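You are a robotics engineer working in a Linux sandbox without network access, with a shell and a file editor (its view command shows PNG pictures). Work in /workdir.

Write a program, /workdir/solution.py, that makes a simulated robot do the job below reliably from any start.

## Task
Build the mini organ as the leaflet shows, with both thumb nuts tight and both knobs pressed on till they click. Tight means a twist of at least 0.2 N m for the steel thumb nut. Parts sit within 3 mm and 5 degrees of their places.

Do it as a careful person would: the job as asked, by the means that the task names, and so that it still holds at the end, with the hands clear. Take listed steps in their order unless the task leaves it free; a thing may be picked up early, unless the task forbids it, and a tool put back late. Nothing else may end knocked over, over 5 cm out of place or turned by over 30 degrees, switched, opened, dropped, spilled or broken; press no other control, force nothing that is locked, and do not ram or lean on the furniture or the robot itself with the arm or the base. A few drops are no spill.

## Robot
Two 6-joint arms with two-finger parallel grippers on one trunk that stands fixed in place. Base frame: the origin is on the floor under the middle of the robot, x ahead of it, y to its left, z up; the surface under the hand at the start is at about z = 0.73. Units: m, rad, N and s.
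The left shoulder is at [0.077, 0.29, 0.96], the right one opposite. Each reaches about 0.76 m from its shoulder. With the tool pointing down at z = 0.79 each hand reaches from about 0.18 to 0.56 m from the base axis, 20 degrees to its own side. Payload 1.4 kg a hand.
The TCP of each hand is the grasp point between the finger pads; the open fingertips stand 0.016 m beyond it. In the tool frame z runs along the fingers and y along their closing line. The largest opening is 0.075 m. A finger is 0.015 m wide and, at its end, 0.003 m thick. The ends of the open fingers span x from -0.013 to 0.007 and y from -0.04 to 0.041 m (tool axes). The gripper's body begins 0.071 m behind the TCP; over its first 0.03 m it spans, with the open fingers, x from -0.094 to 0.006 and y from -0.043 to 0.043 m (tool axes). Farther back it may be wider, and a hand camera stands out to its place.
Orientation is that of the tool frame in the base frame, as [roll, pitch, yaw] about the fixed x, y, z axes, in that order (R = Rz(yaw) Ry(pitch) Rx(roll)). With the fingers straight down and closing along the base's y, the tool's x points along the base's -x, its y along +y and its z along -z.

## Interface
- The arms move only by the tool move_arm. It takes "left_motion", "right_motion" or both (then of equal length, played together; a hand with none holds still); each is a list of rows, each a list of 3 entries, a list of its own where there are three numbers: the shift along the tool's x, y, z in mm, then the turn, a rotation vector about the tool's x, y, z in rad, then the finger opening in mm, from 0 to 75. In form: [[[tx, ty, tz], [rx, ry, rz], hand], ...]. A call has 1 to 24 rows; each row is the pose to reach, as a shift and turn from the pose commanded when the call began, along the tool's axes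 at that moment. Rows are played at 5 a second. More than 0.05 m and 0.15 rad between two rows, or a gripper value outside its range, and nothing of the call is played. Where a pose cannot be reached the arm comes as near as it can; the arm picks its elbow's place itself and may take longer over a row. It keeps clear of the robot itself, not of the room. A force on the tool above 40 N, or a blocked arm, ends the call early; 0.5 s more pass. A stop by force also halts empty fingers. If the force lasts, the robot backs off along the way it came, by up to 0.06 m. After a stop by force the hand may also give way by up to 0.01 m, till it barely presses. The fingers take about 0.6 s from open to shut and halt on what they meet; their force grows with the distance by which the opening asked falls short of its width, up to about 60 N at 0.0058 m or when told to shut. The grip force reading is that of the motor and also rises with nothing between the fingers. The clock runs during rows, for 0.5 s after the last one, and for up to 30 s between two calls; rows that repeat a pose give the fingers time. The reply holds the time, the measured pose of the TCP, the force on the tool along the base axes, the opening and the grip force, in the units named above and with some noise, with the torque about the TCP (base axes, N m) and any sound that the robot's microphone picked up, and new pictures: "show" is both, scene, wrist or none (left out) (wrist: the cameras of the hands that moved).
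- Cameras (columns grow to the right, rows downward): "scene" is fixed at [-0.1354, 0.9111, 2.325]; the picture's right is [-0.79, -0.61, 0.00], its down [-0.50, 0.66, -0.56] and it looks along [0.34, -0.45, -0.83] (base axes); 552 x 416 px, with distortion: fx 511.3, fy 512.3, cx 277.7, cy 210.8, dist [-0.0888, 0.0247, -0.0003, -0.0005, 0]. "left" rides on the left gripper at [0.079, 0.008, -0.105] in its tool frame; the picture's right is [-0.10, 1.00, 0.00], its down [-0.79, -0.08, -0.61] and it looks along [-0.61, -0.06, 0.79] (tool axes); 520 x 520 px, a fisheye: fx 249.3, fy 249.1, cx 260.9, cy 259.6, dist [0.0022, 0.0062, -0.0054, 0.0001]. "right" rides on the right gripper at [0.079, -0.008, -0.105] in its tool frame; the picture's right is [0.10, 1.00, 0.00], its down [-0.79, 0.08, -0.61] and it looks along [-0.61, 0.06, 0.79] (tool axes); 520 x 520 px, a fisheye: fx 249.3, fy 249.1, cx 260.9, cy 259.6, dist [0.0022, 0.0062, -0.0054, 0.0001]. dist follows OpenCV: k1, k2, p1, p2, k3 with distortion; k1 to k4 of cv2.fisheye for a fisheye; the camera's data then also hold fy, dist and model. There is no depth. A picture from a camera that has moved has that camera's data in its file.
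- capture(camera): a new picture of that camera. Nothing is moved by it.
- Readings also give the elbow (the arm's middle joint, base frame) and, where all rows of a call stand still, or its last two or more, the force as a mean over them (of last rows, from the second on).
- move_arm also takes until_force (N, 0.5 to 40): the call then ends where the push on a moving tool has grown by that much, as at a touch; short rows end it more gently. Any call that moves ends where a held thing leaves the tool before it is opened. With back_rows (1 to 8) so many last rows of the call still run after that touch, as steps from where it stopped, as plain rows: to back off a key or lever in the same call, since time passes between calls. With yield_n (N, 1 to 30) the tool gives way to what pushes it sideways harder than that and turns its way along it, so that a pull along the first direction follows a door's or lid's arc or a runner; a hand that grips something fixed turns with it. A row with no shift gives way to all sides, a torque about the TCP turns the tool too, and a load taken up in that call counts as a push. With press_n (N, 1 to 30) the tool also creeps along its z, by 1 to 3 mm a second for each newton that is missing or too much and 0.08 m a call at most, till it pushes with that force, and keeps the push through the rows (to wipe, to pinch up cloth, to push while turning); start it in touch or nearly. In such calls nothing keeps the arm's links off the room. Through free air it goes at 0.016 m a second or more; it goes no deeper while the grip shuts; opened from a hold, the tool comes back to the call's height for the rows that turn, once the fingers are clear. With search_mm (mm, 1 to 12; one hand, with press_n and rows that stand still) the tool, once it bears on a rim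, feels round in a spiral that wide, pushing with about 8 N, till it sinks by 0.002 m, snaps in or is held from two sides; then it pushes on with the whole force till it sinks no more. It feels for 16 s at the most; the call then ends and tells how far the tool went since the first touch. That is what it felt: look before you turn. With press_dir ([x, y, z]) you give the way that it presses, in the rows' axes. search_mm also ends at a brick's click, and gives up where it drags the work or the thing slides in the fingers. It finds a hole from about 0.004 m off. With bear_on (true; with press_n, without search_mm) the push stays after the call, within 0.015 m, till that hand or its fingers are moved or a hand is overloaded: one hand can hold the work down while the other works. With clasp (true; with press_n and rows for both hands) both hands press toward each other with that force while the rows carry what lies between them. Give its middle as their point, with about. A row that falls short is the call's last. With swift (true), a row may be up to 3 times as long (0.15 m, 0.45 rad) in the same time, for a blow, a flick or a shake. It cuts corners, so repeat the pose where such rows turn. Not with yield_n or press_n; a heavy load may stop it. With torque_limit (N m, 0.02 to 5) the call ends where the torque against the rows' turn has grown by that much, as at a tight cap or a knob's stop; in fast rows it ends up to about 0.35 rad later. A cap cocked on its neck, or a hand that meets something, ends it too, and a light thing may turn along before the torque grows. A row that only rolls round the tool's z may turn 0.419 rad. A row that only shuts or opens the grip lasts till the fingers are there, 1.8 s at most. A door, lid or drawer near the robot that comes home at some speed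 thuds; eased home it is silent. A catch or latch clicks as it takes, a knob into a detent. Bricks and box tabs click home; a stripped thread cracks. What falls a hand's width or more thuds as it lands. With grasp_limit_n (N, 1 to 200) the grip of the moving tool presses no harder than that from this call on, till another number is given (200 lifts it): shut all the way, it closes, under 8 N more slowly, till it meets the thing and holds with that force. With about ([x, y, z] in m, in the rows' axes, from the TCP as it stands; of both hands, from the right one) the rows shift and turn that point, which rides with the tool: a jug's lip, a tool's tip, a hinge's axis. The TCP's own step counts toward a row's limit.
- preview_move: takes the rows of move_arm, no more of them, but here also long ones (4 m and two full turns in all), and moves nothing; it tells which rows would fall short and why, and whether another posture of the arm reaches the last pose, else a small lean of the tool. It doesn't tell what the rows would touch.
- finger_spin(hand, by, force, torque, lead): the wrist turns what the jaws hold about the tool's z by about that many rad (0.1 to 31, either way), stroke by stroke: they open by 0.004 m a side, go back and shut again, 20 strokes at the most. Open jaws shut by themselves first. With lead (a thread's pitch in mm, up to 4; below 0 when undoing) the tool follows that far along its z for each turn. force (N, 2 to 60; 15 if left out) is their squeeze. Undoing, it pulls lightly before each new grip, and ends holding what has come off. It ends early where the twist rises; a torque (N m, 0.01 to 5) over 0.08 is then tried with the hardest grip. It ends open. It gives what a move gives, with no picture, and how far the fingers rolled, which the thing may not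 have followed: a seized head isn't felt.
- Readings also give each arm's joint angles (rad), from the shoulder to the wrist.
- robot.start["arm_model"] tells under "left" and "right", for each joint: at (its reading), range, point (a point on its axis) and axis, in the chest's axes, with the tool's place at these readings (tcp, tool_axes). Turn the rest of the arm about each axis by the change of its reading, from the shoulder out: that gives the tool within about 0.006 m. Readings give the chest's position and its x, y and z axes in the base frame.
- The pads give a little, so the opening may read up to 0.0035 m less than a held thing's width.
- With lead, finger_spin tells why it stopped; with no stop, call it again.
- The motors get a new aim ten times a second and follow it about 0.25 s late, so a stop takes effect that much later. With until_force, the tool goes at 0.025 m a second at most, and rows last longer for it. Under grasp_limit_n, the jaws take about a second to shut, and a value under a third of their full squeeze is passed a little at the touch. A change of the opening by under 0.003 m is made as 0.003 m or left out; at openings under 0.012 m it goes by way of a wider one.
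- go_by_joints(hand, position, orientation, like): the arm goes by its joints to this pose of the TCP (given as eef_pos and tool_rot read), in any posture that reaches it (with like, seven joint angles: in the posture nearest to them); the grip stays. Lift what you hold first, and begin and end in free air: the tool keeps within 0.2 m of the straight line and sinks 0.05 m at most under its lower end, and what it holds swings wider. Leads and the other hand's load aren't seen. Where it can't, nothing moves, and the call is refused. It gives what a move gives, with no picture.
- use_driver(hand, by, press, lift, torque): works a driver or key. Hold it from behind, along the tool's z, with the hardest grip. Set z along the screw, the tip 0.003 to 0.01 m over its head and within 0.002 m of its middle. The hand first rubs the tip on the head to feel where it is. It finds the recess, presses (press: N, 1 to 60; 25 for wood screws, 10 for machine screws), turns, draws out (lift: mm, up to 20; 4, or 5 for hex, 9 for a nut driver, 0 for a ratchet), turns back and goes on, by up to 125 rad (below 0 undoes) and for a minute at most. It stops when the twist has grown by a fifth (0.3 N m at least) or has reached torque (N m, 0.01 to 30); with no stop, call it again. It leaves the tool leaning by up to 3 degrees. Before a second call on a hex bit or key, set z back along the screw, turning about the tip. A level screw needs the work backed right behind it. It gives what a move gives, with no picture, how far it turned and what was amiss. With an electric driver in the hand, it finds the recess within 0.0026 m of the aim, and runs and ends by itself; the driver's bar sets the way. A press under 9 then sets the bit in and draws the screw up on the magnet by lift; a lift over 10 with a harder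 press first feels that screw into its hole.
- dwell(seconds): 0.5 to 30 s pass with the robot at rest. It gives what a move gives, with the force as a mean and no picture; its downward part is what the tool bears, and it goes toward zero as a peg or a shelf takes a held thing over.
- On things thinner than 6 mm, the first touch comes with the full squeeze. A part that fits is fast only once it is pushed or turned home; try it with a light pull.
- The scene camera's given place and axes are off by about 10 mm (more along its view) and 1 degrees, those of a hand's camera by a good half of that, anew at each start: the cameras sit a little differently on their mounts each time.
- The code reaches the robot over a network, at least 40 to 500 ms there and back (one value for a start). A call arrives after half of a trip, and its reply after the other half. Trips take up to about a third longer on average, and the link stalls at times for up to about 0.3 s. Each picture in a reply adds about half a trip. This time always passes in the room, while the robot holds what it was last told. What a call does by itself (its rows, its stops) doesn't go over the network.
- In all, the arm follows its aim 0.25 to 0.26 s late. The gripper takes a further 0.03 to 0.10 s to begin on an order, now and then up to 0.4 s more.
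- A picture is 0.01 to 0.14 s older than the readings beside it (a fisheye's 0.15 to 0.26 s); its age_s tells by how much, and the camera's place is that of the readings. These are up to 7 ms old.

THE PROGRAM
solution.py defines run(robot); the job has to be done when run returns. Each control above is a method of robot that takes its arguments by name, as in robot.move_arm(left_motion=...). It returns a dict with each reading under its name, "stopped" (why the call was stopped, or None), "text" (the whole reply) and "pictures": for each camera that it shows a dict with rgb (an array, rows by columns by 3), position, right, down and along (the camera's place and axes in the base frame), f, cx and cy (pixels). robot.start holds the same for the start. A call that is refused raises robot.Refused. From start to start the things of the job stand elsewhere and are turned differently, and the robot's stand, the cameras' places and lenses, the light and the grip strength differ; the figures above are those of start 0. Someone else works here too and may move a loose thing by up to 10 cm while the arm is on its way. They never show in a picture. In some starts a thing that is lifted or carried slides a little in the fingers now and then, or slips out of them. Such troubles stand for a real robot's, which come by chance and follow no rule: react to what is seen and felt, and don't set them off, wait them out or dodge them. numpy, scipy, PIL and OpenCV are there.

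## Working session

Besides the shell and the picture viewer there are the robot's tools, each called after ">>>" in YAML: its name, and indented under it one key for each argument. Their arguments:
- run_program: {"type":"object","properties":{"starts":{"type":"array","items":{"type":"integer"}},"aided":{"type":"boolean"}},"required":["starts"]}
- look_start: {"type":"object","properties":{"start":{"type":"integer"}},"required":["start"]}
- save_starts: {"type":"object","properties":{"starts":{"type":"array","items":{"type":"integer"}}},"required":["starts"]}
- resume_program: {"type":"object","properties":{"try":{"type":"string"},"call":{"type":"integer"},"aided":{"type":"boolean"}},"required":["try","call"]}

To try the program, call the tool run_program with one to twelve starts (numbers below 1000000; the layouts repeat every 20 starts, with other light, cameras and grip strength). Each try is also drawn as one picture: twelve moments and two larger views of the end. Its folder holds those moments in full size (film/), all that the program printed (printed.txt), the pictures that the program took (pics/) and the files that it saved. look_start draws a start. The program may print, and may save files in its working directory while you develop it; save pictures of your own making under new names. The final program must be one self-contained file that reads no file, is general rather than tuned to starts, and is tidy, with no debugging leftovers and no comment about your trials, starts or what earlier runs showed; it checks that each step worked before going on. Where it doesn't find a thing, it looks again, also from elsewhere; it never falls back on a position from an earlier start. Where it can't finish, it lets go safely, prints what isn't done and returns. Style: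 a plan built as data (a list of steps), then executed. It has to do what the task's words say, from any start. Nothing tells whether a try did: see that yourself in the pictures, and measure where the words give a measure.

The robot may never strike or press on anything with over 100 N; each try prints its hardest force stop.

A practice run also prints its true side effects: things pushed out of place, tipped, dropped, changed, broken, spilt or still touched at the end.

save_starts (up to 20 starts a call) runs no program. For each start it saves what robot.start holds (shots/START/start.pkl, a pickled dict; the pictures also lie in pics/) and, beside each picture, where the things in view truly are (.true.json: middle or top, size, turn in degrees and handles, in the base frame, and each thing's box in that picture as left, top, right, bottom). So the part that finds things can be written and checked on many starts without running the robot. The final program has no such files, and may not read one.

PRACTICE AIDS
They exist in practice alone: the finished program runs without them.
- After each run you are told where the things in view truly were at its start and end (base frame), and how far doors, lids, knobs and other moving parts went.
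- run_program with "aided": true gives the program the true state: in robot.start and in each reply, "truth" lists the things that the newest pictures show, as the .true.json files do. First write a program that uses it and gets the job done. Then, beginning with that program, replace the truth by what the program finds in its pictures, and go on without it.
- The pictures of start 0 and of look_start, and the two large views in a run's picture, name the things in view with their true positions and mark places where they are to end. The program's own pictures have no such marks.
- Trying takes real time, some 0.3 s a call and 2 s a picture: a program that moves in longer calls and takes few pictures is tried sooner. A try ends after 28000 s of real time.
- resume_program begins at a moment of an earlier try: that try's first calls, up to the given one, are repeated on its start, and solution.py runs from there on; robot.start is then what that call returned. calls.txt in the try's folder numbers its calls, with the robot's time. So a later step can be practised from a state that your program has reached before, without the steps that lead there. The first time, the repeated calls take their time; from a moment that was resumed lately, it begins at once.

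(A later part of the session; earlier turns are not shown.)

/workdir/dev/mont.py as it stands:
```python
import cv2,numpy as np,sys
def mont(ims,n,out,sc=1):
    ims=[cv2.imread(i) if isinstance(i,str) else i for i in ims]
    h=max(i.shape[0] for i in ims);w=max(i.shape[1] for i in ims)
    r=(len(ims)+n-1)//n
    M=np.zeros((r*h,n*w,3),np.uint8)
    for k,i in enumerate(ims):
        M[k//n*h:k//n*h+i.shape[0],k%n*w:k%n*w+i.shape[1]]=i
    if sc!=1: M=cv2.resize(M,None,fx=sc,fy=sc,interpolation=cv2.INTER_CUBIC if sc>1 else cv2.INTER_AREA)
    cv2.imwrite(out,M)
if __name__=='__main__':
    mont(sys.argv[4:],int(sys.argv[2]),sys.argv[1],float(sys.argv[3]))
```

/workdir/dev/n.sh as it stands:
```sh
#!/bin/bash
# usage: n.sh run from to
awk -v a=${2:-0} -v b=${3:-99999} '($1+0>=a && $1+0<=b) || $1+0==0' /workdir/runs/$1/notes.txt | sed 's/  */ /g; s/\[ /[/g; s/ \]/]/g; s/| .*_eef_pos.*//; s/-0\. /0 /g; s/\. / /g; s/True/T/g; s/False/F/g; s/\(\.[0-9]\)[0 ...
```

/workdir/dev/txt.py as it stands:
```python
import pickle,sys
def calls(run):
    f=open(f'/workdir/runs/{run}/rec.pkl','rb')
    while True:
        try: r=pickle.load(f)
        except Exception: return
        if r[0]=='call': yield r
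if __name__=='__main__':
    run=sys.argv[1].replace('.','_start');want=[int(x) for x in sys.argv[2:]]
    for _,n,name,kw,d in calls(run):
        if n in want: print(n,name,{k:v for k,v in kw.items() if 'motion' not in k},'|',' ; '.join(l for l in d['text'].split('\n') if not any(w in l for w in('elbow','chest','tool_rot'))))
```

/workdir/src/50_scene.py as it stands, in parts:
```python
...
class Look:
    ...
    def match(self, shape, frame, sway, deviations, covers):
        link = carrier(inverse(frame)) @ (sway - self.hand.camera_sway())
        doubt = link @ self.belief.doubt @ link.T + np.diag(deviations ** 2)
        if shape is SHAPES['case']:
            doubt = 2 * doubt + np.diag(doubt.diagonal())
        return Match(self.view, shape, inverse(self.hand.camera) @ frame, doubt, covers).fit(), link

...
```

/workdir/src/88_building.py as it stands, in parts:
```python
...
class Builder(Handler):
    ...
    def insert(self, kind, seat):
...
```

View /workdir/dev/v/a.png

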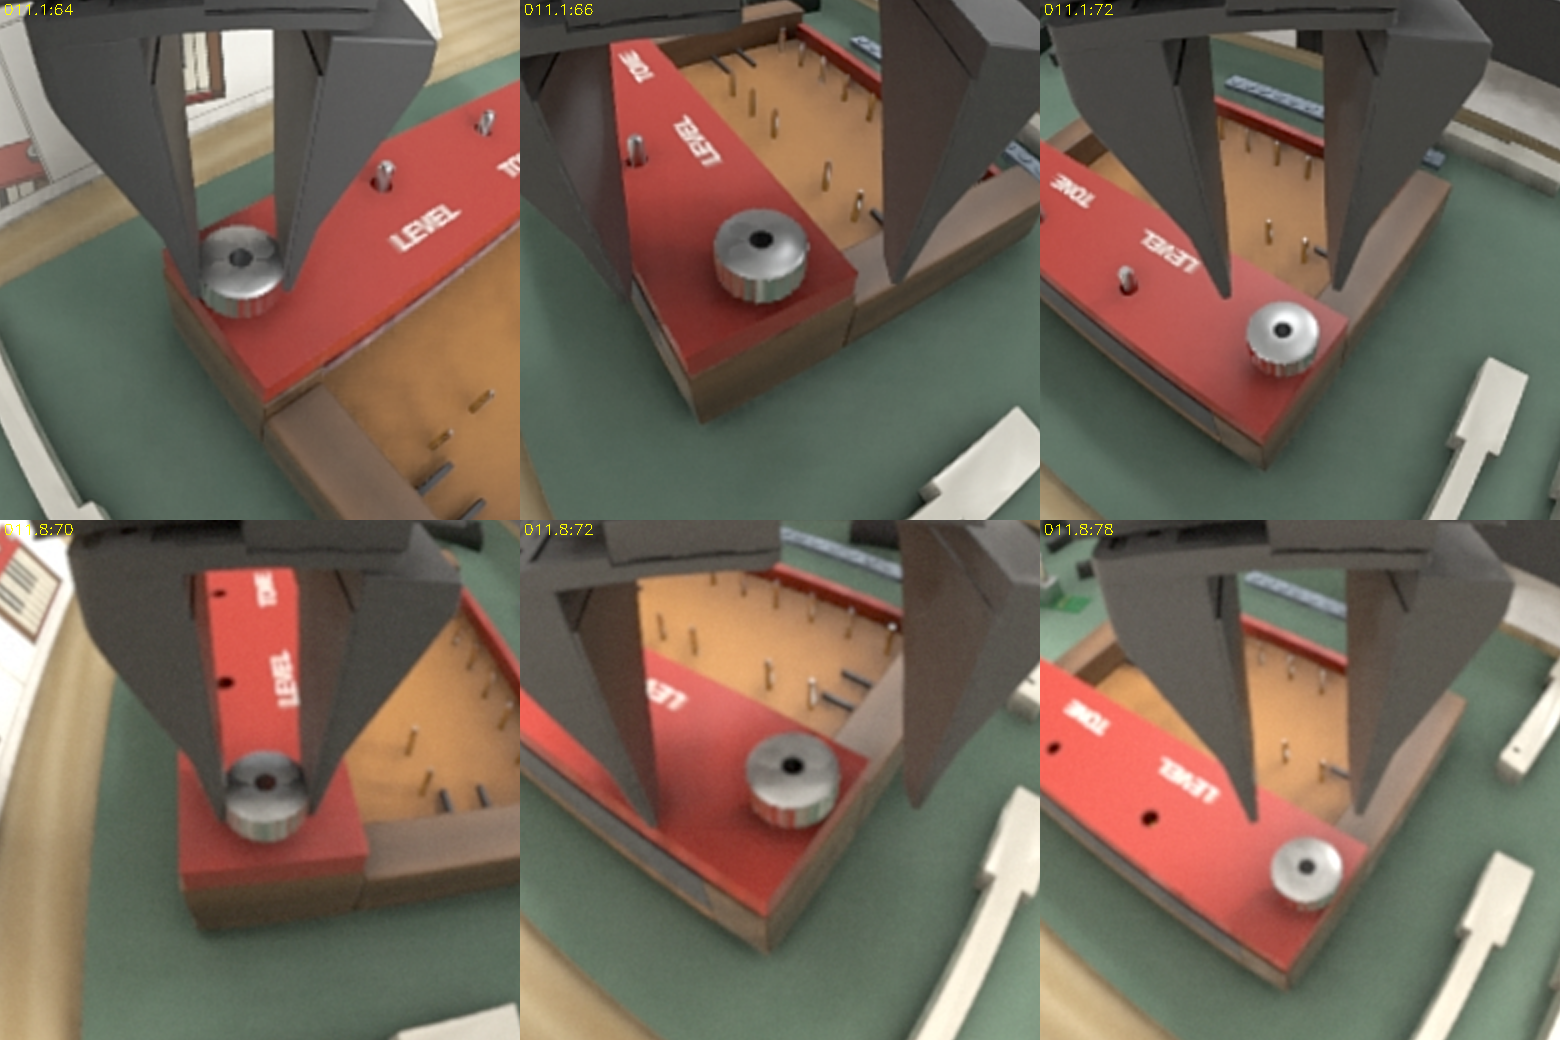

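```bash
cd /workdir; for s in 0 14; do echo == $s; W=170 dev/n.sh 011_start$s | tail -21; done; echo == 4;  W=170 dev/n.sh 011_start4 | tail -44
```

```text
== 0
 75 242 search [347.1 -200.3] ['black key']
 76 247 things + ['black key'] - []
 76 247 PLAN ('knob', [481.0, 435.0], 'left', 'cost 0.0', [0.0, 0.0, 4.0], 'pitch 0', F)
 78 256 pick knob T moved [0.1 0.1 0 0 0 -1.] miss [0.1 -0.3 -1.]
 79 259 pick knob T moved [0.2 0.3 0 0 -0.1 -0.] miss [-0.5 -0.3 -0.7]
 81 262 shut [-0.4 0.4 -0.6 -0.1 -0.1 0.1] gap 20.3 of 21.5 59.8
 83 269 carry TT [1.3 0.3 0.7 0 -0.1 -0.] at [1.7 -0.2 38.5 -0.2 0 0.1]
 84 272 carry TT [1.4 0.3 0.6 0.1 -0.3 0.] at [-0.7 0.7 12.5 0.2 0.1 -0.]
 85 274 carry TT [1.4 0.4 0.6 0.2 -0.4 0.] at [0.2 0.2 5.3 0.1 -0.1 -0.]
 85 274 down tool over seat [1.2 -0.1 -4.7 0.1 0.3 0.] F [0.2, 0.3, -0.1] M [0.0, 0.02, 0.0] gap 20.3
 86 275 carry TT [1.4 0.4 0.6 0.2 -0.4 0.] at [0.6 -0.1 0.3 0.1 -0.2 -0.]
 86 275 down tool over seat [0.7 -0.4 0.3 0.1 0.2 0.] F [-2.5, 0.3, 2.1] M [-0.01, -0.04, 0.01] gap 20.3
 87 278 carry TT [1.5 0.4 0.6 0.2 -0.5 0.] at [0.7 -0.1 0 0.1 -0.2 -0.1]
 87 278 push tool over seat [0.7 -0.4 0.6 0.1 0.2 0.1] F [0.4, -0.7, 8.8] M [0.05, -0.01, 0.02] gap 20.3
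 88 280 carry TT [1.4 0.4 0.6 0.3 -0.4 0.] at [0.9 -0.1 -1.1 0.2 -0.3 -0.]
 88 280 push tool over seat [0.4 -0.5 1.7 0.1 0.1 0.] F [-1.6, 0.7, 15.1] M [-0.03, -0.04, -0.03] gap 20.3
 89 282 carry TT [1.3 0.5 0.7 0.4 -0.2 0.] at [1.1 0.5 -2.5 0.6 -0.1 -0.1]
 89 282 push tool over seat [0.2 -0.1 3.2 -0.1 0.1 0.1] F [0.0, 0.8, 25.8] M [-0.12, -0.05, 0.05] gap 20.3
 90 285 carry TT [1.3 0.3 0.8 0.2 -0.3 0.] at [0.8 -0.3 0.6 -0.3 -0.5 -0.]
 92 289 SEATED knob T [0.1 -0.3 1.1 -0.1 0.3 0.1]
 92 289 end cpu 50.2
== 14
 47 166 carry TT [0.2 -0.1 -4.6 0.7 -0.5 0.1] at [-0.2 -1.1 0.1 0.1 0.2 -0.1]
 49 170 SEATED cover T [0 -1 0 0.4 -0.2 -0.1]
 49 170 PLAN ('knob', [237.0, -336.0], 'right', 'cost 0.0', [0.0, 0.0, 4.0], 'pitch 0', F)
 50 176 pick knob T moved [0.2 0.1 0.1 0 0.1 0.2] miss [-0.4 -1.7 -1.]
 51 179 pick knob T moved [0.5 0 0.2 0 0.1 -0.8] miss [0.3 0.5 -0.4]
 53 183 shut [-0.4 -1.6 0.4 0.1 -0.1 -0.] gap 20.7 of 21.5 59.9
 56 194 carry TT [-0.1 -0.6 0.8 -0.5 0.4 0.1] at [-0.2 -1.2 41.1 -0.5 0.3 -0.2]
 57 196 carry TT [0 -0.6 0.6 -0.5 0.4 0.1] at [-0.4 0.5 14.5 0 0.2 -0.2]
 58 198 carry TF [0 -0.7 0.4 -0.5 0.4 0.1] at [-0.6 -0.1 5 0 0.1 0.2]
 58 198 down tool over seat [0.8 -0.5 -4.6 -0.5 0.2 -0.1] F [-0.5, -1.1, -0.7] M [0.01, 0.01, -0.01] gap 20.7
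 59 200 carry TF [0.1 -0.8 0.3 -0.5 0.3 0.1] at [0.7 -0.2 1.1 0 -0.2 0.4]
 59 200 down tool over seat [0.1 0.6 -0.9 -0.7 0.2 -0.2] F [-0.3, 0.9, 0.3] M [-0.01, 0.02, -0.03] gap 20.7
 60 203 carry TF [0.2 -0.7 0.2 -0.3 0.2 0.2] at [0.3 -0.9 -1 -0.2 -0.2 0.3]
 60 203 push tool over seat [-0.2 -0.1 1.2 -0.4 -0.1 -0.1] F [0.1, 0.8, 9.1] M [-0.07, -0.02, -0.03] gap 20.7
 61 205 carry TF [0.3 -0.6 0.3 -0.1 -0.3 0.2] at [-0.4 -0.8 -3.5 -0.1 -0.4 0.2]
 61 205 push tool over seat [0.2 -0.8 3.8 -0.1 -0.1 0.] F [-1.8, -0.1, 16.4] M [-0.12, 0.03, 0.02] gap 20.7
 62 208 carry TF [0.3 -0.4 0.5 0.2 -0.6 0.2] at [-1.2 -1.9 -5.9 -0.3 0 0.2]
 62 208 push tool over seat [-0.5 -1.8 6.3 0.8 -0.1 0.] F [-0.7, -0.1, 24.8] M [0.03, 0.01, -0.04] gap 20.7
 63 211 carry TF [0.2 -0.7 0.4 -0.2 -0.3 0.2] at [0.4 0.8 3.4 0 -0.1 0.1]
 65 215 SEATED knob T [-0.2 -0.5 0.9 -0.5 0.4 0.1]
 65 215 end cpu 34.1
== 4
 51 175 carry TT [0.1 0.1 1.5 0 -0.6 -0.] at [-0.2 1.8 35.2 -0.1 -1.2 -0.3]
 52 177 carry TT [0.1 0.1 1.5 0 -0.7 0.] at [0.1 1.2 9.2 0.1 -0.2 0.1]
 53 179 carry TT [0 0.2 1.5 0 -0.9 0.1] at [0.5 1 7.9 0.1 -0.1 0.2]
 54 181 carry TT [0 0.1 1.5 0 -0.9 0.] at [-0.5 -0.4 2.4 -0.1 0 -0.]
 56 185 SEATED board T [0.4 0.3 -0.4 0 0.7 0.1]
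 56 185 PLAN ('knob', [395.0, 333.0], 'left', 'cost 0.0', [0.0, 0.0, 4.0], 'pitch 0', F)
 58 194 pick knob T moved [-0.3 1.3 0.1 -0.1 0 1.1] miss [-1.9 0.4 -1.1]
 59 197 pick knob T moved [-0.4 1.6 0.1 -0.1 0 0.8] miss [-1.3 -0.6 -2.4]
 61 201 shut [0.2 0.5 0.2 -0.1 -0.1 0.1] gap 20.5 of 21.5 51.9
 62 206 carry TT [-0.7 0.4 0.8 0.1 0.4 -0.] at [-3.6 0 42.1 -0.2 0.6 0.5]
 63 208 carry TT [-0.9 0.4 1 0 0.4 -0.] at [-1.4 -2 14.4 -0.3 0.2 -0.2]
 64 210 carry TT [-1 0.4 1.2 -0.1 0.4 -0.] at [-0.7 -0.2 12.3 0 0.1 -0.3]
 65 212 carry TT [-1 0.4 1.3 -0.1 0.4 -0.] at [0.6 -1.3 11.6 -0.4 -0.2 0.2]
 65 212 down tool over seat [-1.4 -1.6 -10.4 0.3 -0.7 -0.2] F [1.0, -0.6, 3.7] M [0.03, -0.02, 0.03] gap 20.5
 66 214 carry TT [-1.1 0.5 1.4 0 0.4 -0.] at [0.3 -1.3 11.7 -0.4 -0.3 0.1]
 66 214 down tool over seat [-1.2 -1.6 -10.3 0.4 -0.7 -0.1] F [3.1, -1.4, 5.6] M [0.02, 0.03, 0.04] gap 20.5
 67 216 carry TT [-1.1 0.5 1.5 0 0.3 -0.] at [0.2 -1.3 11.6 -0.6 -0.4 0.1]
 67 216 push tool over seat [-1.1 -1.6 -10.1 0.5 -0.6 -0.1] F [0.3, -0.2, 12.6] M [0.08, 0.05, -0.01] gap 20.5
 68 219 carry TT [-1.2 0.5 1.6 -0.1 0.2 -0.] at [0.2 -1.4 11.7 -0.5 -0.4 0.]
 68 219 push tool over seat [-1.2 -1.7 -10.1 0.5 -0.6 -0.] F [-1.0, 0.3, 20.4] M [0.02, 0.0, -0.01] gap 20.5
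 69 221 carry TT [-1.3 0.5 1.8 -0.1 0.1 -0.] at [1 -0.4 9.5 -0.1 -0.5 -0.]
 69 221 push tool over seat [-2.1 -0.8 -7.8 0.1 -0.6 -0.] F [-0.2, 1.2, 29.4] M [-0.04, -0.02, 0.03] gap 20.5
 70 224 carry TT [-1.3 0.4 1.9 -0.1 0 -0.] at [-0.2 -2.8 12.7 -1 -0.2 -0.1]
 72 227 SEATED knob T [-0.2 0 1.9 0.1 0.3 0.1]
 72 227 PLAN ('knob', [432.0, -406.0], 'right', 'cost 0.0', [0.0, 0.0, 4.0], 'pitch 0', F)
 74 236 pick knob T moved [0 0 0 0 0 0.4] miss [0.5 -0.6 0.8]
 75 238 pick knob T moved [-0.1 0.1 0 0.1 0 0.3] miss [-1.1 0 -0.3]
 77 242 shut [-0.6 -0.9 -1.6 -0.1 -0.5 -0.1] gap 20.9 of 21.5 52.4
 79 248 carry TT [0.5 0 2.3 -0.1 0.2 -0.] at [0.1 2 38.1 0 0.8 -0.2]
 80 250 carry TT [0.4 0.1 2.3 0.1 0.4 -0.] at [-1.7 0.8 14.9 0.4 0.2 0.4]
 81 252 carry TT [0.4 0 2.4 0.1 0.3 -0.] at [0.5 0.4 14.5 0 -0.1 -0.]
 82 254 carry TT [0.4 0.1 2.4 0.1 0.3 -0.] at [0 -0.8 5.1 -0.1 0 -0.1]
 82 254 down tool over seat [0.5 -0.8 -2.8 0.1 -0.3 0.1] F [-0.3, 1.7, -0.4] M [-0.04, -0.04, 0.02] gap 20.9
 83 256 carry TT [0.4 0 2.4 0.1 0.2 -0.] at [0.2 -0.6 1.5 0 -0.1 -0.1]
 83 256 down tool over seat [0.3 -0.6 0.8 0.1 -0.3 0.1] F [1.4, 0.6, 2.6] M [-0.02, -0.04, 0.01] gap 20.9
 84 258 carry TT [0.4 0.1 2.4 0.1 0.2 -0.] at [0.2 -0.2 1.4 0 0 -0.]
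 84 258 push tool over seat [0.3 -0.3 1 0.1 -0.2 0.] F [-1.4, -0.1, 8.4] M [-0.02, -0.03, 0.02] gap 20.9
 85 260 carry TT [0.4 0.1 2.4 0 0.3 -0.] at [0 0 0.3 0.1 0.3 0.]
 85 260 push tool over seat [0.4 -0.1 2.1 -0.1 0 -0.] F [0.5, 0.4, 16.7] M [0.09, -0.06, -0.03] gap 20.9
 86 263 carry TT [0.4 0 2.4 0.1 0.3 -0.] at [-0.1 -0.1 0.2 0.4 0.2 0.]
 86 263 push tool over seat [0.5 -0.2 2.2 -0.2 -0.2 -0.] F [-2.2, -1.2, 27.2] M [0.08, -0.05, 0.0] gap 20.9
 87 265 carry TT [0.4 0.1 2.4 0 0.4 -0.] at [-0.2 -0.4 1 0.3 0.3 -0.1]
 89 269 SEATED knob T [-0.1 -0.6 0.9 0.1 -0.1 0.]
 89 269 end cpu 37.6
```

```bash
cd /workdir; cat src/40_belief.py src/50_scene.py
```

```text
# ---------------------------------------------------------------- the arms' joints

class Chain:
    """The six joints of one arm: a yaw, three pitches, a sideways tilt and a roll."""

    USED = [0, 1, 3, 4, 5, 6]

    def __init__(self, start, name):
        model = start['arm_model'][name]
        chest = pose(np.array(start['chest position']) * 1000, Rotation.from_matrix(np.array(start['chest axes']).T).as_matrix())
        self.home = np.array(model['at'])[self.USED]
        self.limits = np.array(model['range'])[self.USED]
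        self.points = apply(chest, np.array(model['point'])[self.USED] * 1000)
        self.axes = unit(np.array(model['axis'])[self.USED] @ chest[:3, :3].T)
        self.tool = chest @ pose(np.array(model['tcp']) * 1000, Rotation.from_matrix(np.array(model['tool_axes']).T).as_matrix())
        self.centre = self.points[5] + self.axes[5] * ((self.points[4] - self.points[5]) @ self.axes[5])

    def forward(self, joints):
        """The tool's pose, and for each joint a point on its axis and the axis."""
        frame, points, axes = np.eye(4), [], []
        for point, axis, angle in zip(self.points, self.axes, joints - self.home):
            points.append(apply(frame, point))
            axes.append(frame[:3, :3] @ axis)
            turned = rot(axis * angle)
            frame = frame @ pose(point - turned @ point, turned)
        return frame @ self.tool, np.array(points), np.array(axes)

    def solve(self, tools):
        """The joint angles for a stack of tool poses, with the elbow up, or straight if they are too far."""
        def angle_about(axis, start, end):
            return np.arctan2(np.cross(start, end) @ axis, (start * end).sum(-1) - (start @ axis) * (end @ axis))

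        def turned(axis, angles, vectors):
            return Rotation.from_rotvec(np.outer(angles, axis)).apply(vectors)

        moves = np.reshape(tools, (-1, 4, 4)) @ inverse(self.tool)
        base, shoulder, elbow, wrist, centre = *self.points[:4], self.centre
        yaw, pitch, _, _, tilt, roll = self.axes
        centres = moves[:, :3, :3] @ centre + moves[:, :3, 3]
        swing = angle_about(yaw, centre - base, centres - base)
        rolls = turned(yaw, -swing, moves[:, :3, :3] @ roll)
        tilts = unit(np.cross(pitch, rolls)) * np.sign(np.cross(pitch, roll) @ tilt)
        bend = angle_about(pitch, tilt, tilts)
        span = turned(yaw, -swing, centres - base) + base - turned(pitch, bend, centre - wrist) - shoulder
        upper, lower = elbow - shoulder, wrist - elbow
        cosine = ((span * span).sum(1) - upper @ upper - lower @ lower) / (2 * length(upper) * length(lower))
        folded = angle_about(pitch, upper, lower)
        fold = np.sign(folded) * np.arccos(cosine.clip(-1, 1)) - folded
        lift = angle_about(pitch, upper + turned(pitch, fold, lower), span)
        sway = angle_about(tilt, roll, turned(pitch, -bend, rolls))
        twist = angle_about(roll, np.einsum('nji,nj->ni', moves[:, :3, :3], turned(yaw, swing, tilts)), tilt)
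        return wrapped(self.home + np.c_[swing, lift, fold, bend - lift - fold, sway, twist])


# ---------------------------------------------------------------- what is known, and how well

class Belief:
    """A Kalman filter over the errors of both arms and the poses of all things."""

    def __init__(self):
        self.doubt, self.members = np.zeros((0, 0)), []

    def enrol(self, member, deviations):
        member.slot = slice(len(self.doubt), len(self.doubt) + len(deviations))
        self.doubt = block_diag(self.doubt, np.diag(deviations ** 2))
        self.members.append(member)

    def dismiss(self, member):
        size = member.slot.stop - member.slot.start
        self.doubt = np.delete(np.delete(self.doubt, member.slot, 0), member.slot, 1)
        for later in self.members[self.members.index(member) + 1:]:
            later.slot = slice(later.slot.start - size, later.slot.stop - size)
        self.members.remove(member)

    def loosen(self, member, deviations, kept=1.):
        """Adds doubt to a member, and keeps only a share of what was known about it."""
        self.doubt[:, member.slot] *= kept
        self.doubt.T[:, member.slot] *= kept
        self.doubt[member.slot, member.slot] += np.diag(deviations ** 2)

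    def widened(self, member, columns):
        matrix = np.zeros((6, len(self.doubt)))
        matrix[:, member.slot] = columns
        return matrix

    def learn(self, link, match, deviations):
        """Takes in a match; the link tells how its pose depends on all the errors."""
        doubt = link @ self.doubt @ link.T + np.diag(deviations ** 2)
        firmness = np.linalg.inv(doubt)
        left = np.linalg.inv(firmness + match.information)
        gain = self.doubt @ link.T @ firmness
        self.update(gain @ left @ (match.firmness + match.information) @ match.step, gain @ (doubt - left) @ gain.T)

    def observe(self, link, surplus, deviations):
        """Takes in that some linked figures are greater than believed by a surplus."""
        gain = self.doubt @ link.T @ np.linalg.inv(link @ self.doubt @ link.T + np.diag(deviations ** 2))
        self.update(gain @ surplus, gain @ link @ self.doubt)

    def update(self, steps, relief):
        self.doubt = (self.doubt - relief + (self.doubt - relief).T) / 2
        for member in self.members:
            member.correct(steps[member.slot])


class Thing:
    """A thing of the job. Its pose is kept in the frame of what carries it: a hand, the case or nothing."""

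    def __init__(self, belief, kind, frame, deviations):
        self.belief, self.kind, self.local, self.parent = belief, kind, frame, None
        self.best_view = 0.
        belief.enrol(self, deviations)

    @property
    def shape(self):
        return SHAPES[self.kind]

    @property
    def pose(self):
        return self.parent.pose @ self.local if self.parent else self.local

    def correct(self, step):
        self.local = nudged(self.local, step)

    def sway(self):
        """How its pose in the room depends on all the errors."""
        return self.belief.widened(self, carrier(self.pose)) + (self.parent.sway() if self.parent else 0)

    def pass_to(self, parent, local, deviations):
        self.parent, self.local = parent, local
        self.belief.loosen(self, deviations, 0.)


class Hand:
    """Where a hand and its camera truly are: the readings, corrected by what the pictures have taught."""

    BASE, ZERO, SAG, GEAR, LASH, PLAY, FLANGE, MOUNT = (slice(6 * n, 6 * n + 6) for n in range(8))
    ERRORS = np.r_[spread((20, 2, 2), (0.1, 0.8, 0.35)), np.array([0.3, 0.6, 0.5, 2.6, 1.4, 2.1]) * DEG,
                   np.array([0.01, 0.3, 1.1, 0.9, 0.5, 0.2]) * DEG, np.full(6, 0.002), np.full(6, 0.1 * DEG),
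                   np.full(6, 0.1 * DEG), spread((0.7, 0.7, 2), 0.4), spread((3.5, 3.5, 6.5), 0.5)]

    def __init__(self, belief, start, name):
        self.belief, self.name, self.side = belief, name, 1 if name == 'left' else -1
        self.chain, self.balance, self.finger_views = Chain(start, name), Balance(), 0
        self.errors = np.zeros(len(self.ERRORS))
        belief.enrol(self, self.ERRORS)
        self.joints, self.slack = self.chain.home, np.zeros(6)
        self.take_readings(start)
        belief.observe((carrier(inverse(self.pose)) @ self.sway())[:3], np.zeros(3), np.array([2., 4., 4.]))
        picture = start['pictures'][name]
        axes = Rotation.from_matrix(np.array([picture['right'], picture['down'], picture['along']]).T).as_matrix()
        self.given_mount = inverse(self.reading) @ pose(np.array(picture['position']) * 1000, axes)

    def take_readings(self, reply):
        axes = Rotation.from_euler('xyz', reply[self.name + '_tool_rot']).as_matrix()
        self.reading = pose(np.array(reply[self.name + '_eef_pos']) * 1000, axes)
        self.gap = reply[self.name + '_finger_gap'] * 1000
        joints = np.array(reply[self.name + '_joint angles'])[Chain.USED]
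        self.slack = (self.slack + (joints - self.joints) / (0.15 * DEG)).clip(-1, 1)
        kept = np.ones(len(self.errors))
        kept[self.PLAY] = np.exp(-length(joints - self.joints) / 0.3 - 0.05)
        self.errors *= kept
        self.belief.loosen(self, self.ERRORS * np.sqrt(1 - kept ** 2), kept)
        self.joints = joints
        self.correct(0)

    def bending(self, joints):
        """What each kind of joint error adds to the joint angles, for each unit of it."""
        tool, points, axes = self.chain.forward(joints)
        masses = np.vstack([points[2:4], apply(tool, (-44, 0, -110))])
        weights = np.array([[1, 1, 1], [0.4, 0.3, 0.5], [0, 0.4, 0.7], [0, 0, 2], [0, 0, 2], [0, 0, 2]])
        load = (np.cross(axes[:, None], masses - points[:, None])[..., 2] * weights).sum(1) / 300
        return np.array([np.ones(6), load, joints - self.chain.home, self.slack, np.ones(6)])

    def joint_errors(self, joints):
        return (self.bending(joints) * self.errors[self.ZERO.start:self.PLAY.stop].reshape(-1, 6)).sum(0)

    def corrected(self, reading, joints):
        """The true pose of the tool for a reading."""
        bent = self.chain.forward(joints + self.joint_errors(joints))[0] @ inverse(self.chain.forward(joints)[0])
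        return nudged(nudged(np.eye(4), self.errors[self.BASE]) @ bent @ reading, self.errors[self.FLANGE])

    def correct(self, step):
        self.errors += step
        self.pose = self.corrected(self.reading, self.joints)

    @property
    def mount(self):
        return nudged(self.given_mount, self.errors[self.MOUNT])

    @property
    def camera(self):
        return self.pose @ self.mount

    def sway(self):
        """How the tool's pose in the room depends on all the errors."""
        _, points, axes = self.chain.forward(self.joints)
        twists = np.c_[np.cross(points, axes), axes].T
        columns = [np.eye(6), *(twists * row for row in self.bending(self.joints)), carrier(self.pose), np.zeros((6, 6))]
        return self.belief.widened(self, np.hstack(columns))

    def camera_sway(self):
        columns = np.zeros((6, len(self.errors)))
        columns[:, self.MOUNT] = carrier(self.camera)
        return self.sway() + self.belief.widened(self, columns)


# ---------------------------------------------------------------- the scene

class Mat:
    """The outline of the mat, gathered from all pictures."""

    CELL = 4.

    def __init__(self):
        self.cells = np.dstack(np.meshgrid(np.arange(0, 900, self.CELL), np.arange(-800, 800, self.CELL), MAT_TOP))
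        self.votes = np.zeros(self.cells.shape[:2])
        self.frame, self.half = shift(z=MAT_TOP), np.full(2, 1000.)

    def add(self, view, camera):
        points = apply(inverse(camera), self.cells)
        pixels = view.project(points)
        vote = view.read(view.chances['mat'], pixels) - view.read(view.chances['table'] + 0.2 * view.chances['pale'], pixels)
        steepness = (camera[2, 3] - MAT_TOP) / np.linalg.norm(points, axis=2)
        self.votes += (vote - 0.1) * view.holds(pixels) * (steepness - 0.45).clip(0) / (points ** 2).sum(2)
        solid = cv2.morphologyEx((self.votes > 0).astype(np.uint8), cv2.MORPH_OPEN, np.ones((3, 3), np.uint8))
        count, labels, stats, _ = cv2.connectedComponentsWithStats(solid)
        large = 1 + np.flatnonzero(stats[1:, cv2.CC_STAT_AREA] > 400)
        if len(large):
            middle, size, angle = cv2.minAreaRect(self.cells[np.isin(labels, large), :2].astype(np.float32))
            self.frame, self.half = flat(*middle, MAT_TOP, angle * DEG), np.array(size) / 2

    def inside(self, points):
        """How far the points lie inside the outline."""
        return (self.half - abs(apply(inverse(self.frame), points)[..., :2])).min(-1)

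    def floor(self, points):
        return MAT_TOP - MAT_THICKNESS * (self.inside(points) < -2)

    def outward(self, point):
        """The direction from the point to the nearest edge."""
        local = apply(inverse(self.frame), point)[:2]
        axis = np.argmin(self.half - abs(local))
        return self.frame[:3, axis] * np.sign(local[axis])

    def supports(self, shape, frame):
        """Whether a thing can lie so: against the mat's edge, or level on the table, which goes on behind the mat."""
        middle = apply(frame, shape.middle)
        if abs(frame[2, :3]).max() < np.cos(4 * DEG):
            return self.inside(apply(frame, shape.corners)).max() > -6
        return self.inside(middle) > -33 or self.outward(middle)[0] > 0.7

    def tour(self):
        """Places to look at, first along the edges at the sides, then along the others, then between them."""
        places = apply(self.frame, list(itertools.product(*(np.linspace(-h, h, 1 + round(h / 85)) for h in self.half - 25), [0])))
        return sorted(places, key=lambda place: (-round(abs(place[1] - self.frame[1, 3]) / (1.7 * self.half.max())),
                                                 self.inside(place) > 50, place[1] < 0))


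class Scene:
    """The things that have been found, kept up to date from the pictures."""

    FLAT = spread((4, 4, 0.3), (0.3, 0.3, 4))

    def __init__(self, belief):
        self.belief, self.mat, self.things = belief, Mat(), []
        self.last_loss = None

    @property
    def case(self):
        return next((thing for thing in self.things if thing.kind == 'case'), None)

    def loose(self, kind=None):
        return [thing for thing in self.things if not thing.parent and thing.kind != 'case' and kind in (None, thing.kind)]

    def missing(self):
        """The patches of the kinds of which fewer have been found than the job has."""
        found = Counter(thing.kind for thing in self.things)
        return [patch for patch in PATCHES[1:] if sum(found[kind] - PARTS[kind] for kind in patch.kinds) < 0]

    def forget(self, thing):
        self.last_loss = thing.pose[:3, 3]
        self.things.remove(thing)
        self.belief.dismiss(thing)

    def restings(self, kind, frame, roll):
        """The ways in which a thing may lie near a level frame, rolled about its length: (pose, its deviations)."""
        shape, place = SHAPES[kind], frame[:3, 3]
        along = np.eye(3)[0 if kind.endswith('key') else 1]
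        inside = 99 if kind == 'case' else self.mat.inside(place)
        edge = np.cross(UP, self.mat.outward(place))

        def lowered(axes, floor):
            middle = axes @ shape.middle
            return pose((place[0] - middle[0], place[1] - middle[1], floor - (shape.corners @ axes[2]).min()), axes)

        for flip in (0,) if kind in ('case', 'strip', 'board', *ROUND) else (0, np.pi):
            axes = frame[:3, :3] @ rot(flip * UP) @ rot(along * roll * DEG)
            if inside > -6:
                yield lowered(axes, MAT_TOP), self.FLAT * ((2.5, 2.5, 1, 1, 1, 1) if kind == 'case' else 1)
            for angle in np.array([0, 5, 25, 45] if inside < 8 else []) * DEG:
                tipped = lowered(rot(edge * angle) @ axes, MAT_TOP - MAT_THICKNESS)
                points = apply(tipped, shape.points)
                overlap = self.mat.inside(points[points[:, 2] < MAT_TOP]).max()
                if angle == 0 and overlap < 6:
                    yield tipped, self.FLAT
                elif angle > 0 and abs(overlap) < 4 + 3 / angle and kind in ROUND:
                    yield tipped, spread(3, (10, 10, 1))
                elif angle > 0 and abs(overlap) < 4 + 3 / angle and abs(tipped[2, :3] @ along) < 0.2:
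                    yield tipped, spread(3, 3 + 6 * along)


Sighting = namedtuple('Sighting', 'score kind resting deviations match')


class Look:
    """All that is learnt from one picture."""

    NOISE = spread(0.2, 0.1)

    def __init__(self, scene, hand, picture):
        self.scene, self.belief, self.hand, self.view = scene, scene.belief, hand, View(picture, hand.balance)
        self.fingers = finger_shape(round(hand.gap), hand.side)
        self.matches, self.found = {}, set()

    def covers(self, but):
        back = inverse(self.hand.camera)
        return [(self.fingers, inverse(self.hand.mount))] + [
            (thing.shape, back @ thing.pose) for thing in self.scene.things if thing is not but]

    def match(self, shape, frame, sway, deviations, covers):
        link = carrier(inverse(frame)) @ (sway - self.hand.camera_sway())
        doubt = link @ self.belief.doubt @ link.T + np.diag(deviations ** 2)
        if shape is SHAPES['case']:
            doubt = 2 * doubt + np.diag(doubt.diagonal())
        return Match(self.view, shape, inverse(self.hand.camera) @ frame, doubt, covers).fit(), link

    def follow_fingers(self):
        match, link = self.match(self.fingers, self.hand.pose, self.hand.sway(), spread(0.5, 0.5), [])
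        if match.edges > 0.45 and match.paint > 0.75 and match.clear > 0.6:
            self.belief.learn(link, match, spread(0.7, 0.7))
            self.hand.finger_views += 1

    @staticmethod
    def believable(kind, match):
        edges, paint = {'black key': (0.35, 0.55), 'case': (0.45, 0.5), 'nut': (0.55, 0.35)}.get(kind, (0.5, 0.5))
        return match.visible and match.edges > edges and match.paint > paint and match.surprise < 5

    def follow(self, thing, slips=(spread((5, 5, 0.3), (0.3, 0.3, 4)),)):
        """Looks for a thing where it is expected, then as if it had slipped. None if it is out of sight."""
        covers = self.covers(thing)
        for slip in (np.zeros(6), *slips):
            match, link = self.match(thing.shape, thing.pose, thing.sway(), np.hypot(slip, self.NOISE), covers)
            if not slip.any() and (not match.visible or match.shown < 0.3):
                return None
            self.matches.setdefault(thing, match)
            if self.believable(thing.kind, match) and (match.shown > 0.45 or not slip.any()):
                self.belief.loosen(thing, 3 * slip)
                self.belief.learn(link, match, self.NOISE)
                self.matches[thing] = match
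                self.found.add(thing)
                return True
        return False

    def follow_all(self, within=420):
        """Follows the case and the loose things, and forgets those that are plainly gone."""
        eye = self.hand.camera[:3, 3]
        if self.scene.case:
            self.follow(self.scene.case)
        for thing in self.scene.things:
            if thing.parent is self.hand and thing.kind != 'case':
                self.belief.loosen(thing, spread(0.5, 0.5))
                self.follow(thing, (spread(2.5, 3), spread(5, 8)))
        for thing in sorted(self.scene.loose(), key=lambda thing: length(thing.pose[:3, 3] - eye)):
            sight = eye - thing.pose[:3, 3]
            if length(sight) < within and unit(sight)[2] > 0.5:
                found = self.follow(thing)
                if found:
                    self.reconsider(thing)
                elif found is False and self.matches[thing].shown > 0.8 and self.matches[thing].detail > 0.6 * thing.best_view:
                    self.scene.forget(thing)

    def sighting(self, kind, resting, deviations, covers):
        """How well a thing that lies so explains the picture, or None if it is not convincing."""
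        match = self.match(SHAPES[kind], resting, 0, deviations, covers)[0]
        if not self.believable(kind, match) or match.clear < 0.6:
            return None
        on_mat = kind == 'case' or self.scene.mat.inside(resting[:3, 3]) > 0
        if not on_mat and kind.endswith('key') and match.ends < 0.35 or kind == 'nut' and match.holes < 0.3:
            return None
        if not on_mat and not self.scene.mat.supports(SHAPES[kind], self.hand.camera @ match.pose):
            return None
        score = match.score - 0.07 * lean(resting)
        return Sighting(score, kind, resting, deviations, match) if score > (1.28 if on_mat and kind == 'black key' else 1.45) else None

    def identify(self, kinds, frames, but=None):
        """The best of all kinds and ways to lie at the frames, if there is one."""
        covers, found = self.covers(but), []
        for roll in (0, 90, -90) if kinds[0].endswith('key') else (0,):
            found += filter(None, (self.sighting(kind, resting, deviations, covers)
                                   for kind in kinds for frame in frames for resting, deviations in self.scene.restings(kind, frame, roll)
                                   if roll or unit(self.hand.camera[:3, 3] - resting[:3, 3]) @ resting[:3, 2] > 0.4))
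            if any(sighting.score > 1.65 and lean(sighting.resting) < 1 for sighting in found):
                break
        return max(found, key=lambda sighting: sighting.score, default=None)

    def unexplained(self):
        """A mask of the pixels that show neither the fingers nor a thing already found."""
        mask = np.zeros(self.view.grey.shape, np.float32)
        cv2.circle(mask, (round(self.view.lens['cx']), round(self.view.lens['cy'])), PICTURE_RIM, 1, -1)
        for shape, frame in self.covers(None):
            points = apply(frame, shape.points)
            pixels = self.view.project(points).round().astype(np.int32)
            for number in np.unique(shape.owner[points[:, 2] > 0]):
                outline = cv2.convexHull(pixels[(shape.owner == number) & (points[:, 2] > 0)])
                cv2.fillConvexPoly(mask, outline, 0)
        return cv2.erode(mask, np.ones((3, 3), np.uint8))

    def patches(self, patch):
        """Level frames at which a patch of a paint lies, the likeliest first."""
        free = self.unexplained()
        _, paint, heights, xs, ys, margin, ground = patch
        cell, size = 2., 400
        corner = self.hand.camera[:2, 3] + 80 * self.hand.camera[:2, 2] - cell * size / 2
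        cells = np.dstack(np.meshgrid(*(corner[:, None] + cell * np.arange(size)), MAT_TOP)).astype(np.float32)
        tables = [cv2.resize(self.view.project(apply(inverse(self.hand.camera), cells[2::5, 2::5] + height * UP)), (size, size))
                  for height in heights]
        seen = np.min([self.view.read(free, pixels) for pixels in tables], axis=0)
        seen *= unit(self.hand.camera[:3, 3] - cells)[..., 2] > 0.55
        painted = np.min([self.view.read(self.view.chances[paint], pixels) for pixels in tables], axis=0) * seen
        half = np.array([np.ptp(xs), np.ptp(ys)]) / 2
        stride = int(np.clip(half.min() / 8, 1, 4))
        spots = np.argwhere(cv2.blur(painted, (int(half.min()) * 2 - 3,) * 2)[::stride, ::stride] > 0.25) * stride
        spots = spots[self.scene.mat.inside(cells[tuple(spots.T)]) > -110].reshape(-1, 2)
        if not len(spots):
            return
        filled = np.array(list(itertools.product(*(np.linspace(-h, h, int(np.clip(h / 5, 3, 14))) for h in half))))
        rim = np.array([p for p in itertools.product(*(np.linspace(-h, h, int(np.clip(h / 8, 3, 10))) for h in half + margin))
                        if (abs(np.array(p)) > half + margin - 0.1).sum() == 1])
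        yaws = np.arange(0, np.pi, max(5 * DEG, 8 / half.max()))
        ends = abs(rim[:, half.argmax()]) > half.max()

        def mean_at(image, points, yaw):
            steps = np.round(points @ rot(yaw * UP)[:2, :2].T / cell).astype(int) @ (1, size)
            return image.take(steps[:, None] + spots @ (size, 1), mode='clip').mean(0)

        guessed = painted + 0.3 * (1 - seen)
        scores = np.array([mean_at(guessed, filled, yaw) - 0.8 * mean_at(painted, rim[~ends], yaw)
                           - 0.2 * mean_at(painted, rim[ends], yaw) for yaw in yaws])
        yaws, scores, places = yaws[scores.argmax(0)], scores.max(0), cells[tuple(spots.T)]
        for _ in range(25):
            best = scores.argmax()
            if scores[best] < (0.3 if paint == 'green' else 0.45):
                return
            frame = flat(*places[best], yaws[best])
            around = self.view.project(apply(inverse(self.hand.camera) @ frame, np.c_[rim, np.full(len(rim), heights[-1])]))[None]
            open_to_view = self.view.read(free, around)
            if (self.view.read(self.view.chances['ground'], around) * open_to_view).sum() >= ground * open_to_view.sum():
                yield frame
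            scores[(abs(apply(inverse(frame), places)[:, :2]) < half + margin + 3).all(1)] = 0

    def gaps_in_border(self):
        """The middles and lengths of the stretches where something unknown hides the table next to the mat."""
        mat, free = self.scene.mat, self.unexplained()
        for side in range(4):
            edge = mat.frame @ turn(z=side * np.pi / 2) @ shift(y=mat.half[1 - side % 2])
            along = np.arange(-mat.half[side % 2] - 8, mat.half[side % 2] + 9, 2.)
            points = apply(edge, np.outer(along, (1, 0, 0)) + (0, 5, -2))
            pixels = self.view.project(apply(inverse(self.hand.camera), points))[None]
            seen = (self.view.read(free, pixels)[0] > 0.5) & (unit(self.hand.camera[:3, 3] - points)[:, 2] > 0.6)
            hidden = seen & (self.view.read(self.view.chances['grey'], pixels)[0] > 0.4)
            for first, last in np.flatnonzero(np.diff(np.r_[0, hidden, 0])).reshape(-1, 2):
                yield edge @ shift(along[first:last].mean()), 2. * (last - first)

    def discover(self, patches):
        """Adds the things that the picture shows and that are not yet known."""
        for patch in patches:
            for frame in self.patches(patch):
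                self.consider(patch.kinds, [frame])
        for frame, extent in list(self.gaps_in_border()):
            for patch in patches:
                if patch.paint in ('pale', 'black') and abs(extent - np.ptp(patch.xs) - 12) < 0.3 * np.ptp(patch.xs) + 11:
                    self.consider(patch.kinds, [frame @ shift(y=out) for out in (3, 12, 21)])

    def discover_case(self):
        for frame in itertools.islice(self.patches(PATCHES[0]), 1):
            frames = [frame @ turn(z=yaw * DEG) @ shift(-np.mean(PATCHES[0].xs)) for yaw in range(0, 360, 15)]
            self.consider(('case',), frames)

    def consider(self, kinds, frames):
        sighting = self.identify(kinds, frames)
        if sighting and sighting.match.shown > (0.5 if kinds == ('case',) else 0.7) and self.has_room(sighting):
            self.adopt(sighting)

    def has_room(self, sighting):
        points = apply(self.hand.camera @ sighting.match.pose, SHAPES[sighting.kind].points)
        return all((thing.shape.bounds.distance(apply(inverse(thing.pose), points)) < 0.5).mean() < 0.2 for thing in self.scene.things)

    def adopt(self, sighting):
        free = np.where(sighting.deviations > spread(1, 1), spread(100, 30), sighting.deviations)
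        thing = Thing(self.belief, sighting.kind, sighting.resting, free)
        self.scene.things.append(thing)
        self.belief.learn(carrier(inverse(thing.pose)) @ (thing.sway() - self.hand.camera_sway()), sighting.match, self.NOISE)
        self.matches[thing] = sighting.match
        thing.best_view = sighting.match.detail

    def reconsider(self, thing):
        """Decides anew what a thing is and which way round it lies, if this is the best view of it so far."""
        match = self.matches[thing]
        if match.detail > 1.15 * thing.best_view and match.shown > 0.85:
            thing.best_view = match.detail
            level = flat(*apply(thing.pose, thing.shape.middle)[:2], MAT_TOP, heading(thing.pose))
            sighting = self.identify(next(patch.kinds for patch in PATCHES if thing.kind in patch.kinds), [level], thing)
            if sighting and (sighting.kind != thing.kind or length(offset(thing.pose, sighting.resting)[3:]) > 1):
                self.scene.forget(thing)
                self.found.discard(thing)
                self.adopt(sighting)
```

```bash
cd /workdir; python - <<'E'
import sys;sys.path.insert(0,'dev')
from txt import calls
import re,collections,glob,os
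c=collections.Counter();keys=collections.Counter()
for r in sorted(glob.glob('runs/011_*')):
    for _,n,name,kw,d in calls(os.path.basename(r)):
        for k in d: keys[k]+=1
        for l in d['text'].split('\n'):
            k=re.sub(r'[-0-9.]+','',l)[:70]
            if c[k]<3 and not re.match(r'(left|right|chest|t:)',l): print(r,n,l[:200])
            c[k]+=1
print(keys)
E
cd dev; python v.py -s 2.4 -n 3 -c 170,370,150,370 -r 011.0:84,86,89,92 011.4:65,72 011.14:58,62,65
```

```text
runs/011_start0 88 heard: snap
runs/011_start1 65 fingers rolled: 1.623
runs/011_start1 65 strokes: 4
runs/011_start1 66 taken
runs/011_start1 67 fingers rolled: 0.052
runs/011_start1 67 strokes: 3
runs/011_start1 68 taken
runs/011_start1 69 fingers rolled: 0.052
runs/011_start1 69 strokes: 3
runs/011_start1 70 taken
runs/011_start12 43 stopped in row 6 (left hand): the held thing left the tool; the commanded pose is now the measured one
runs/011_start14 32 stopped in row 6 (right hand): the held thing left the tool; the commanded pose is now the measured one
runs/011_start14 61 heard: snap
runs/011_start4 85 heard: snap
Counter({'stopped': 1124, 'text': 1124, 'pictures': 1124, 't': 1115, 'left_eef_pos': 1115, 'left_tool_rot': 1115, 'left_contact_force': 1115, 'left_wrist_torque': 1115, 'left_finger_gap': 1115, 'left_grip_force': 1115, 'left_joint angles': 1115, 'left_elbow': 1115, 'right_eef_pos': 1115, 'right_tool_rot': 1115, 'right_contact_force': 1115, 'right_wrist_torque': 1115, 'right_finger_gap': 1115, 'right_grip_force': 1115, 'right_joint angles': 1115, 'right_elbow': 1115, 'chest position': 1115, 'chest axes': 1115, "left joints allow a turn about the tool's z of": 615, "right joints allow a turn about the tool's z of": 480, 'left_mean force': 176, 'right_mean force': 176, 'arm_model':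 11, 'fingers rolled': 9, 'strokes': 9, 'taken': 9, 'heard': 3, 'stopped in row 6 (left hand)': 1, 'stopped in row 6 (right hand)': 1, 'right hand out of reach, approached as far as the arm can': 1, 'left hand out of reach, approached as far as the arm can': 1})
```

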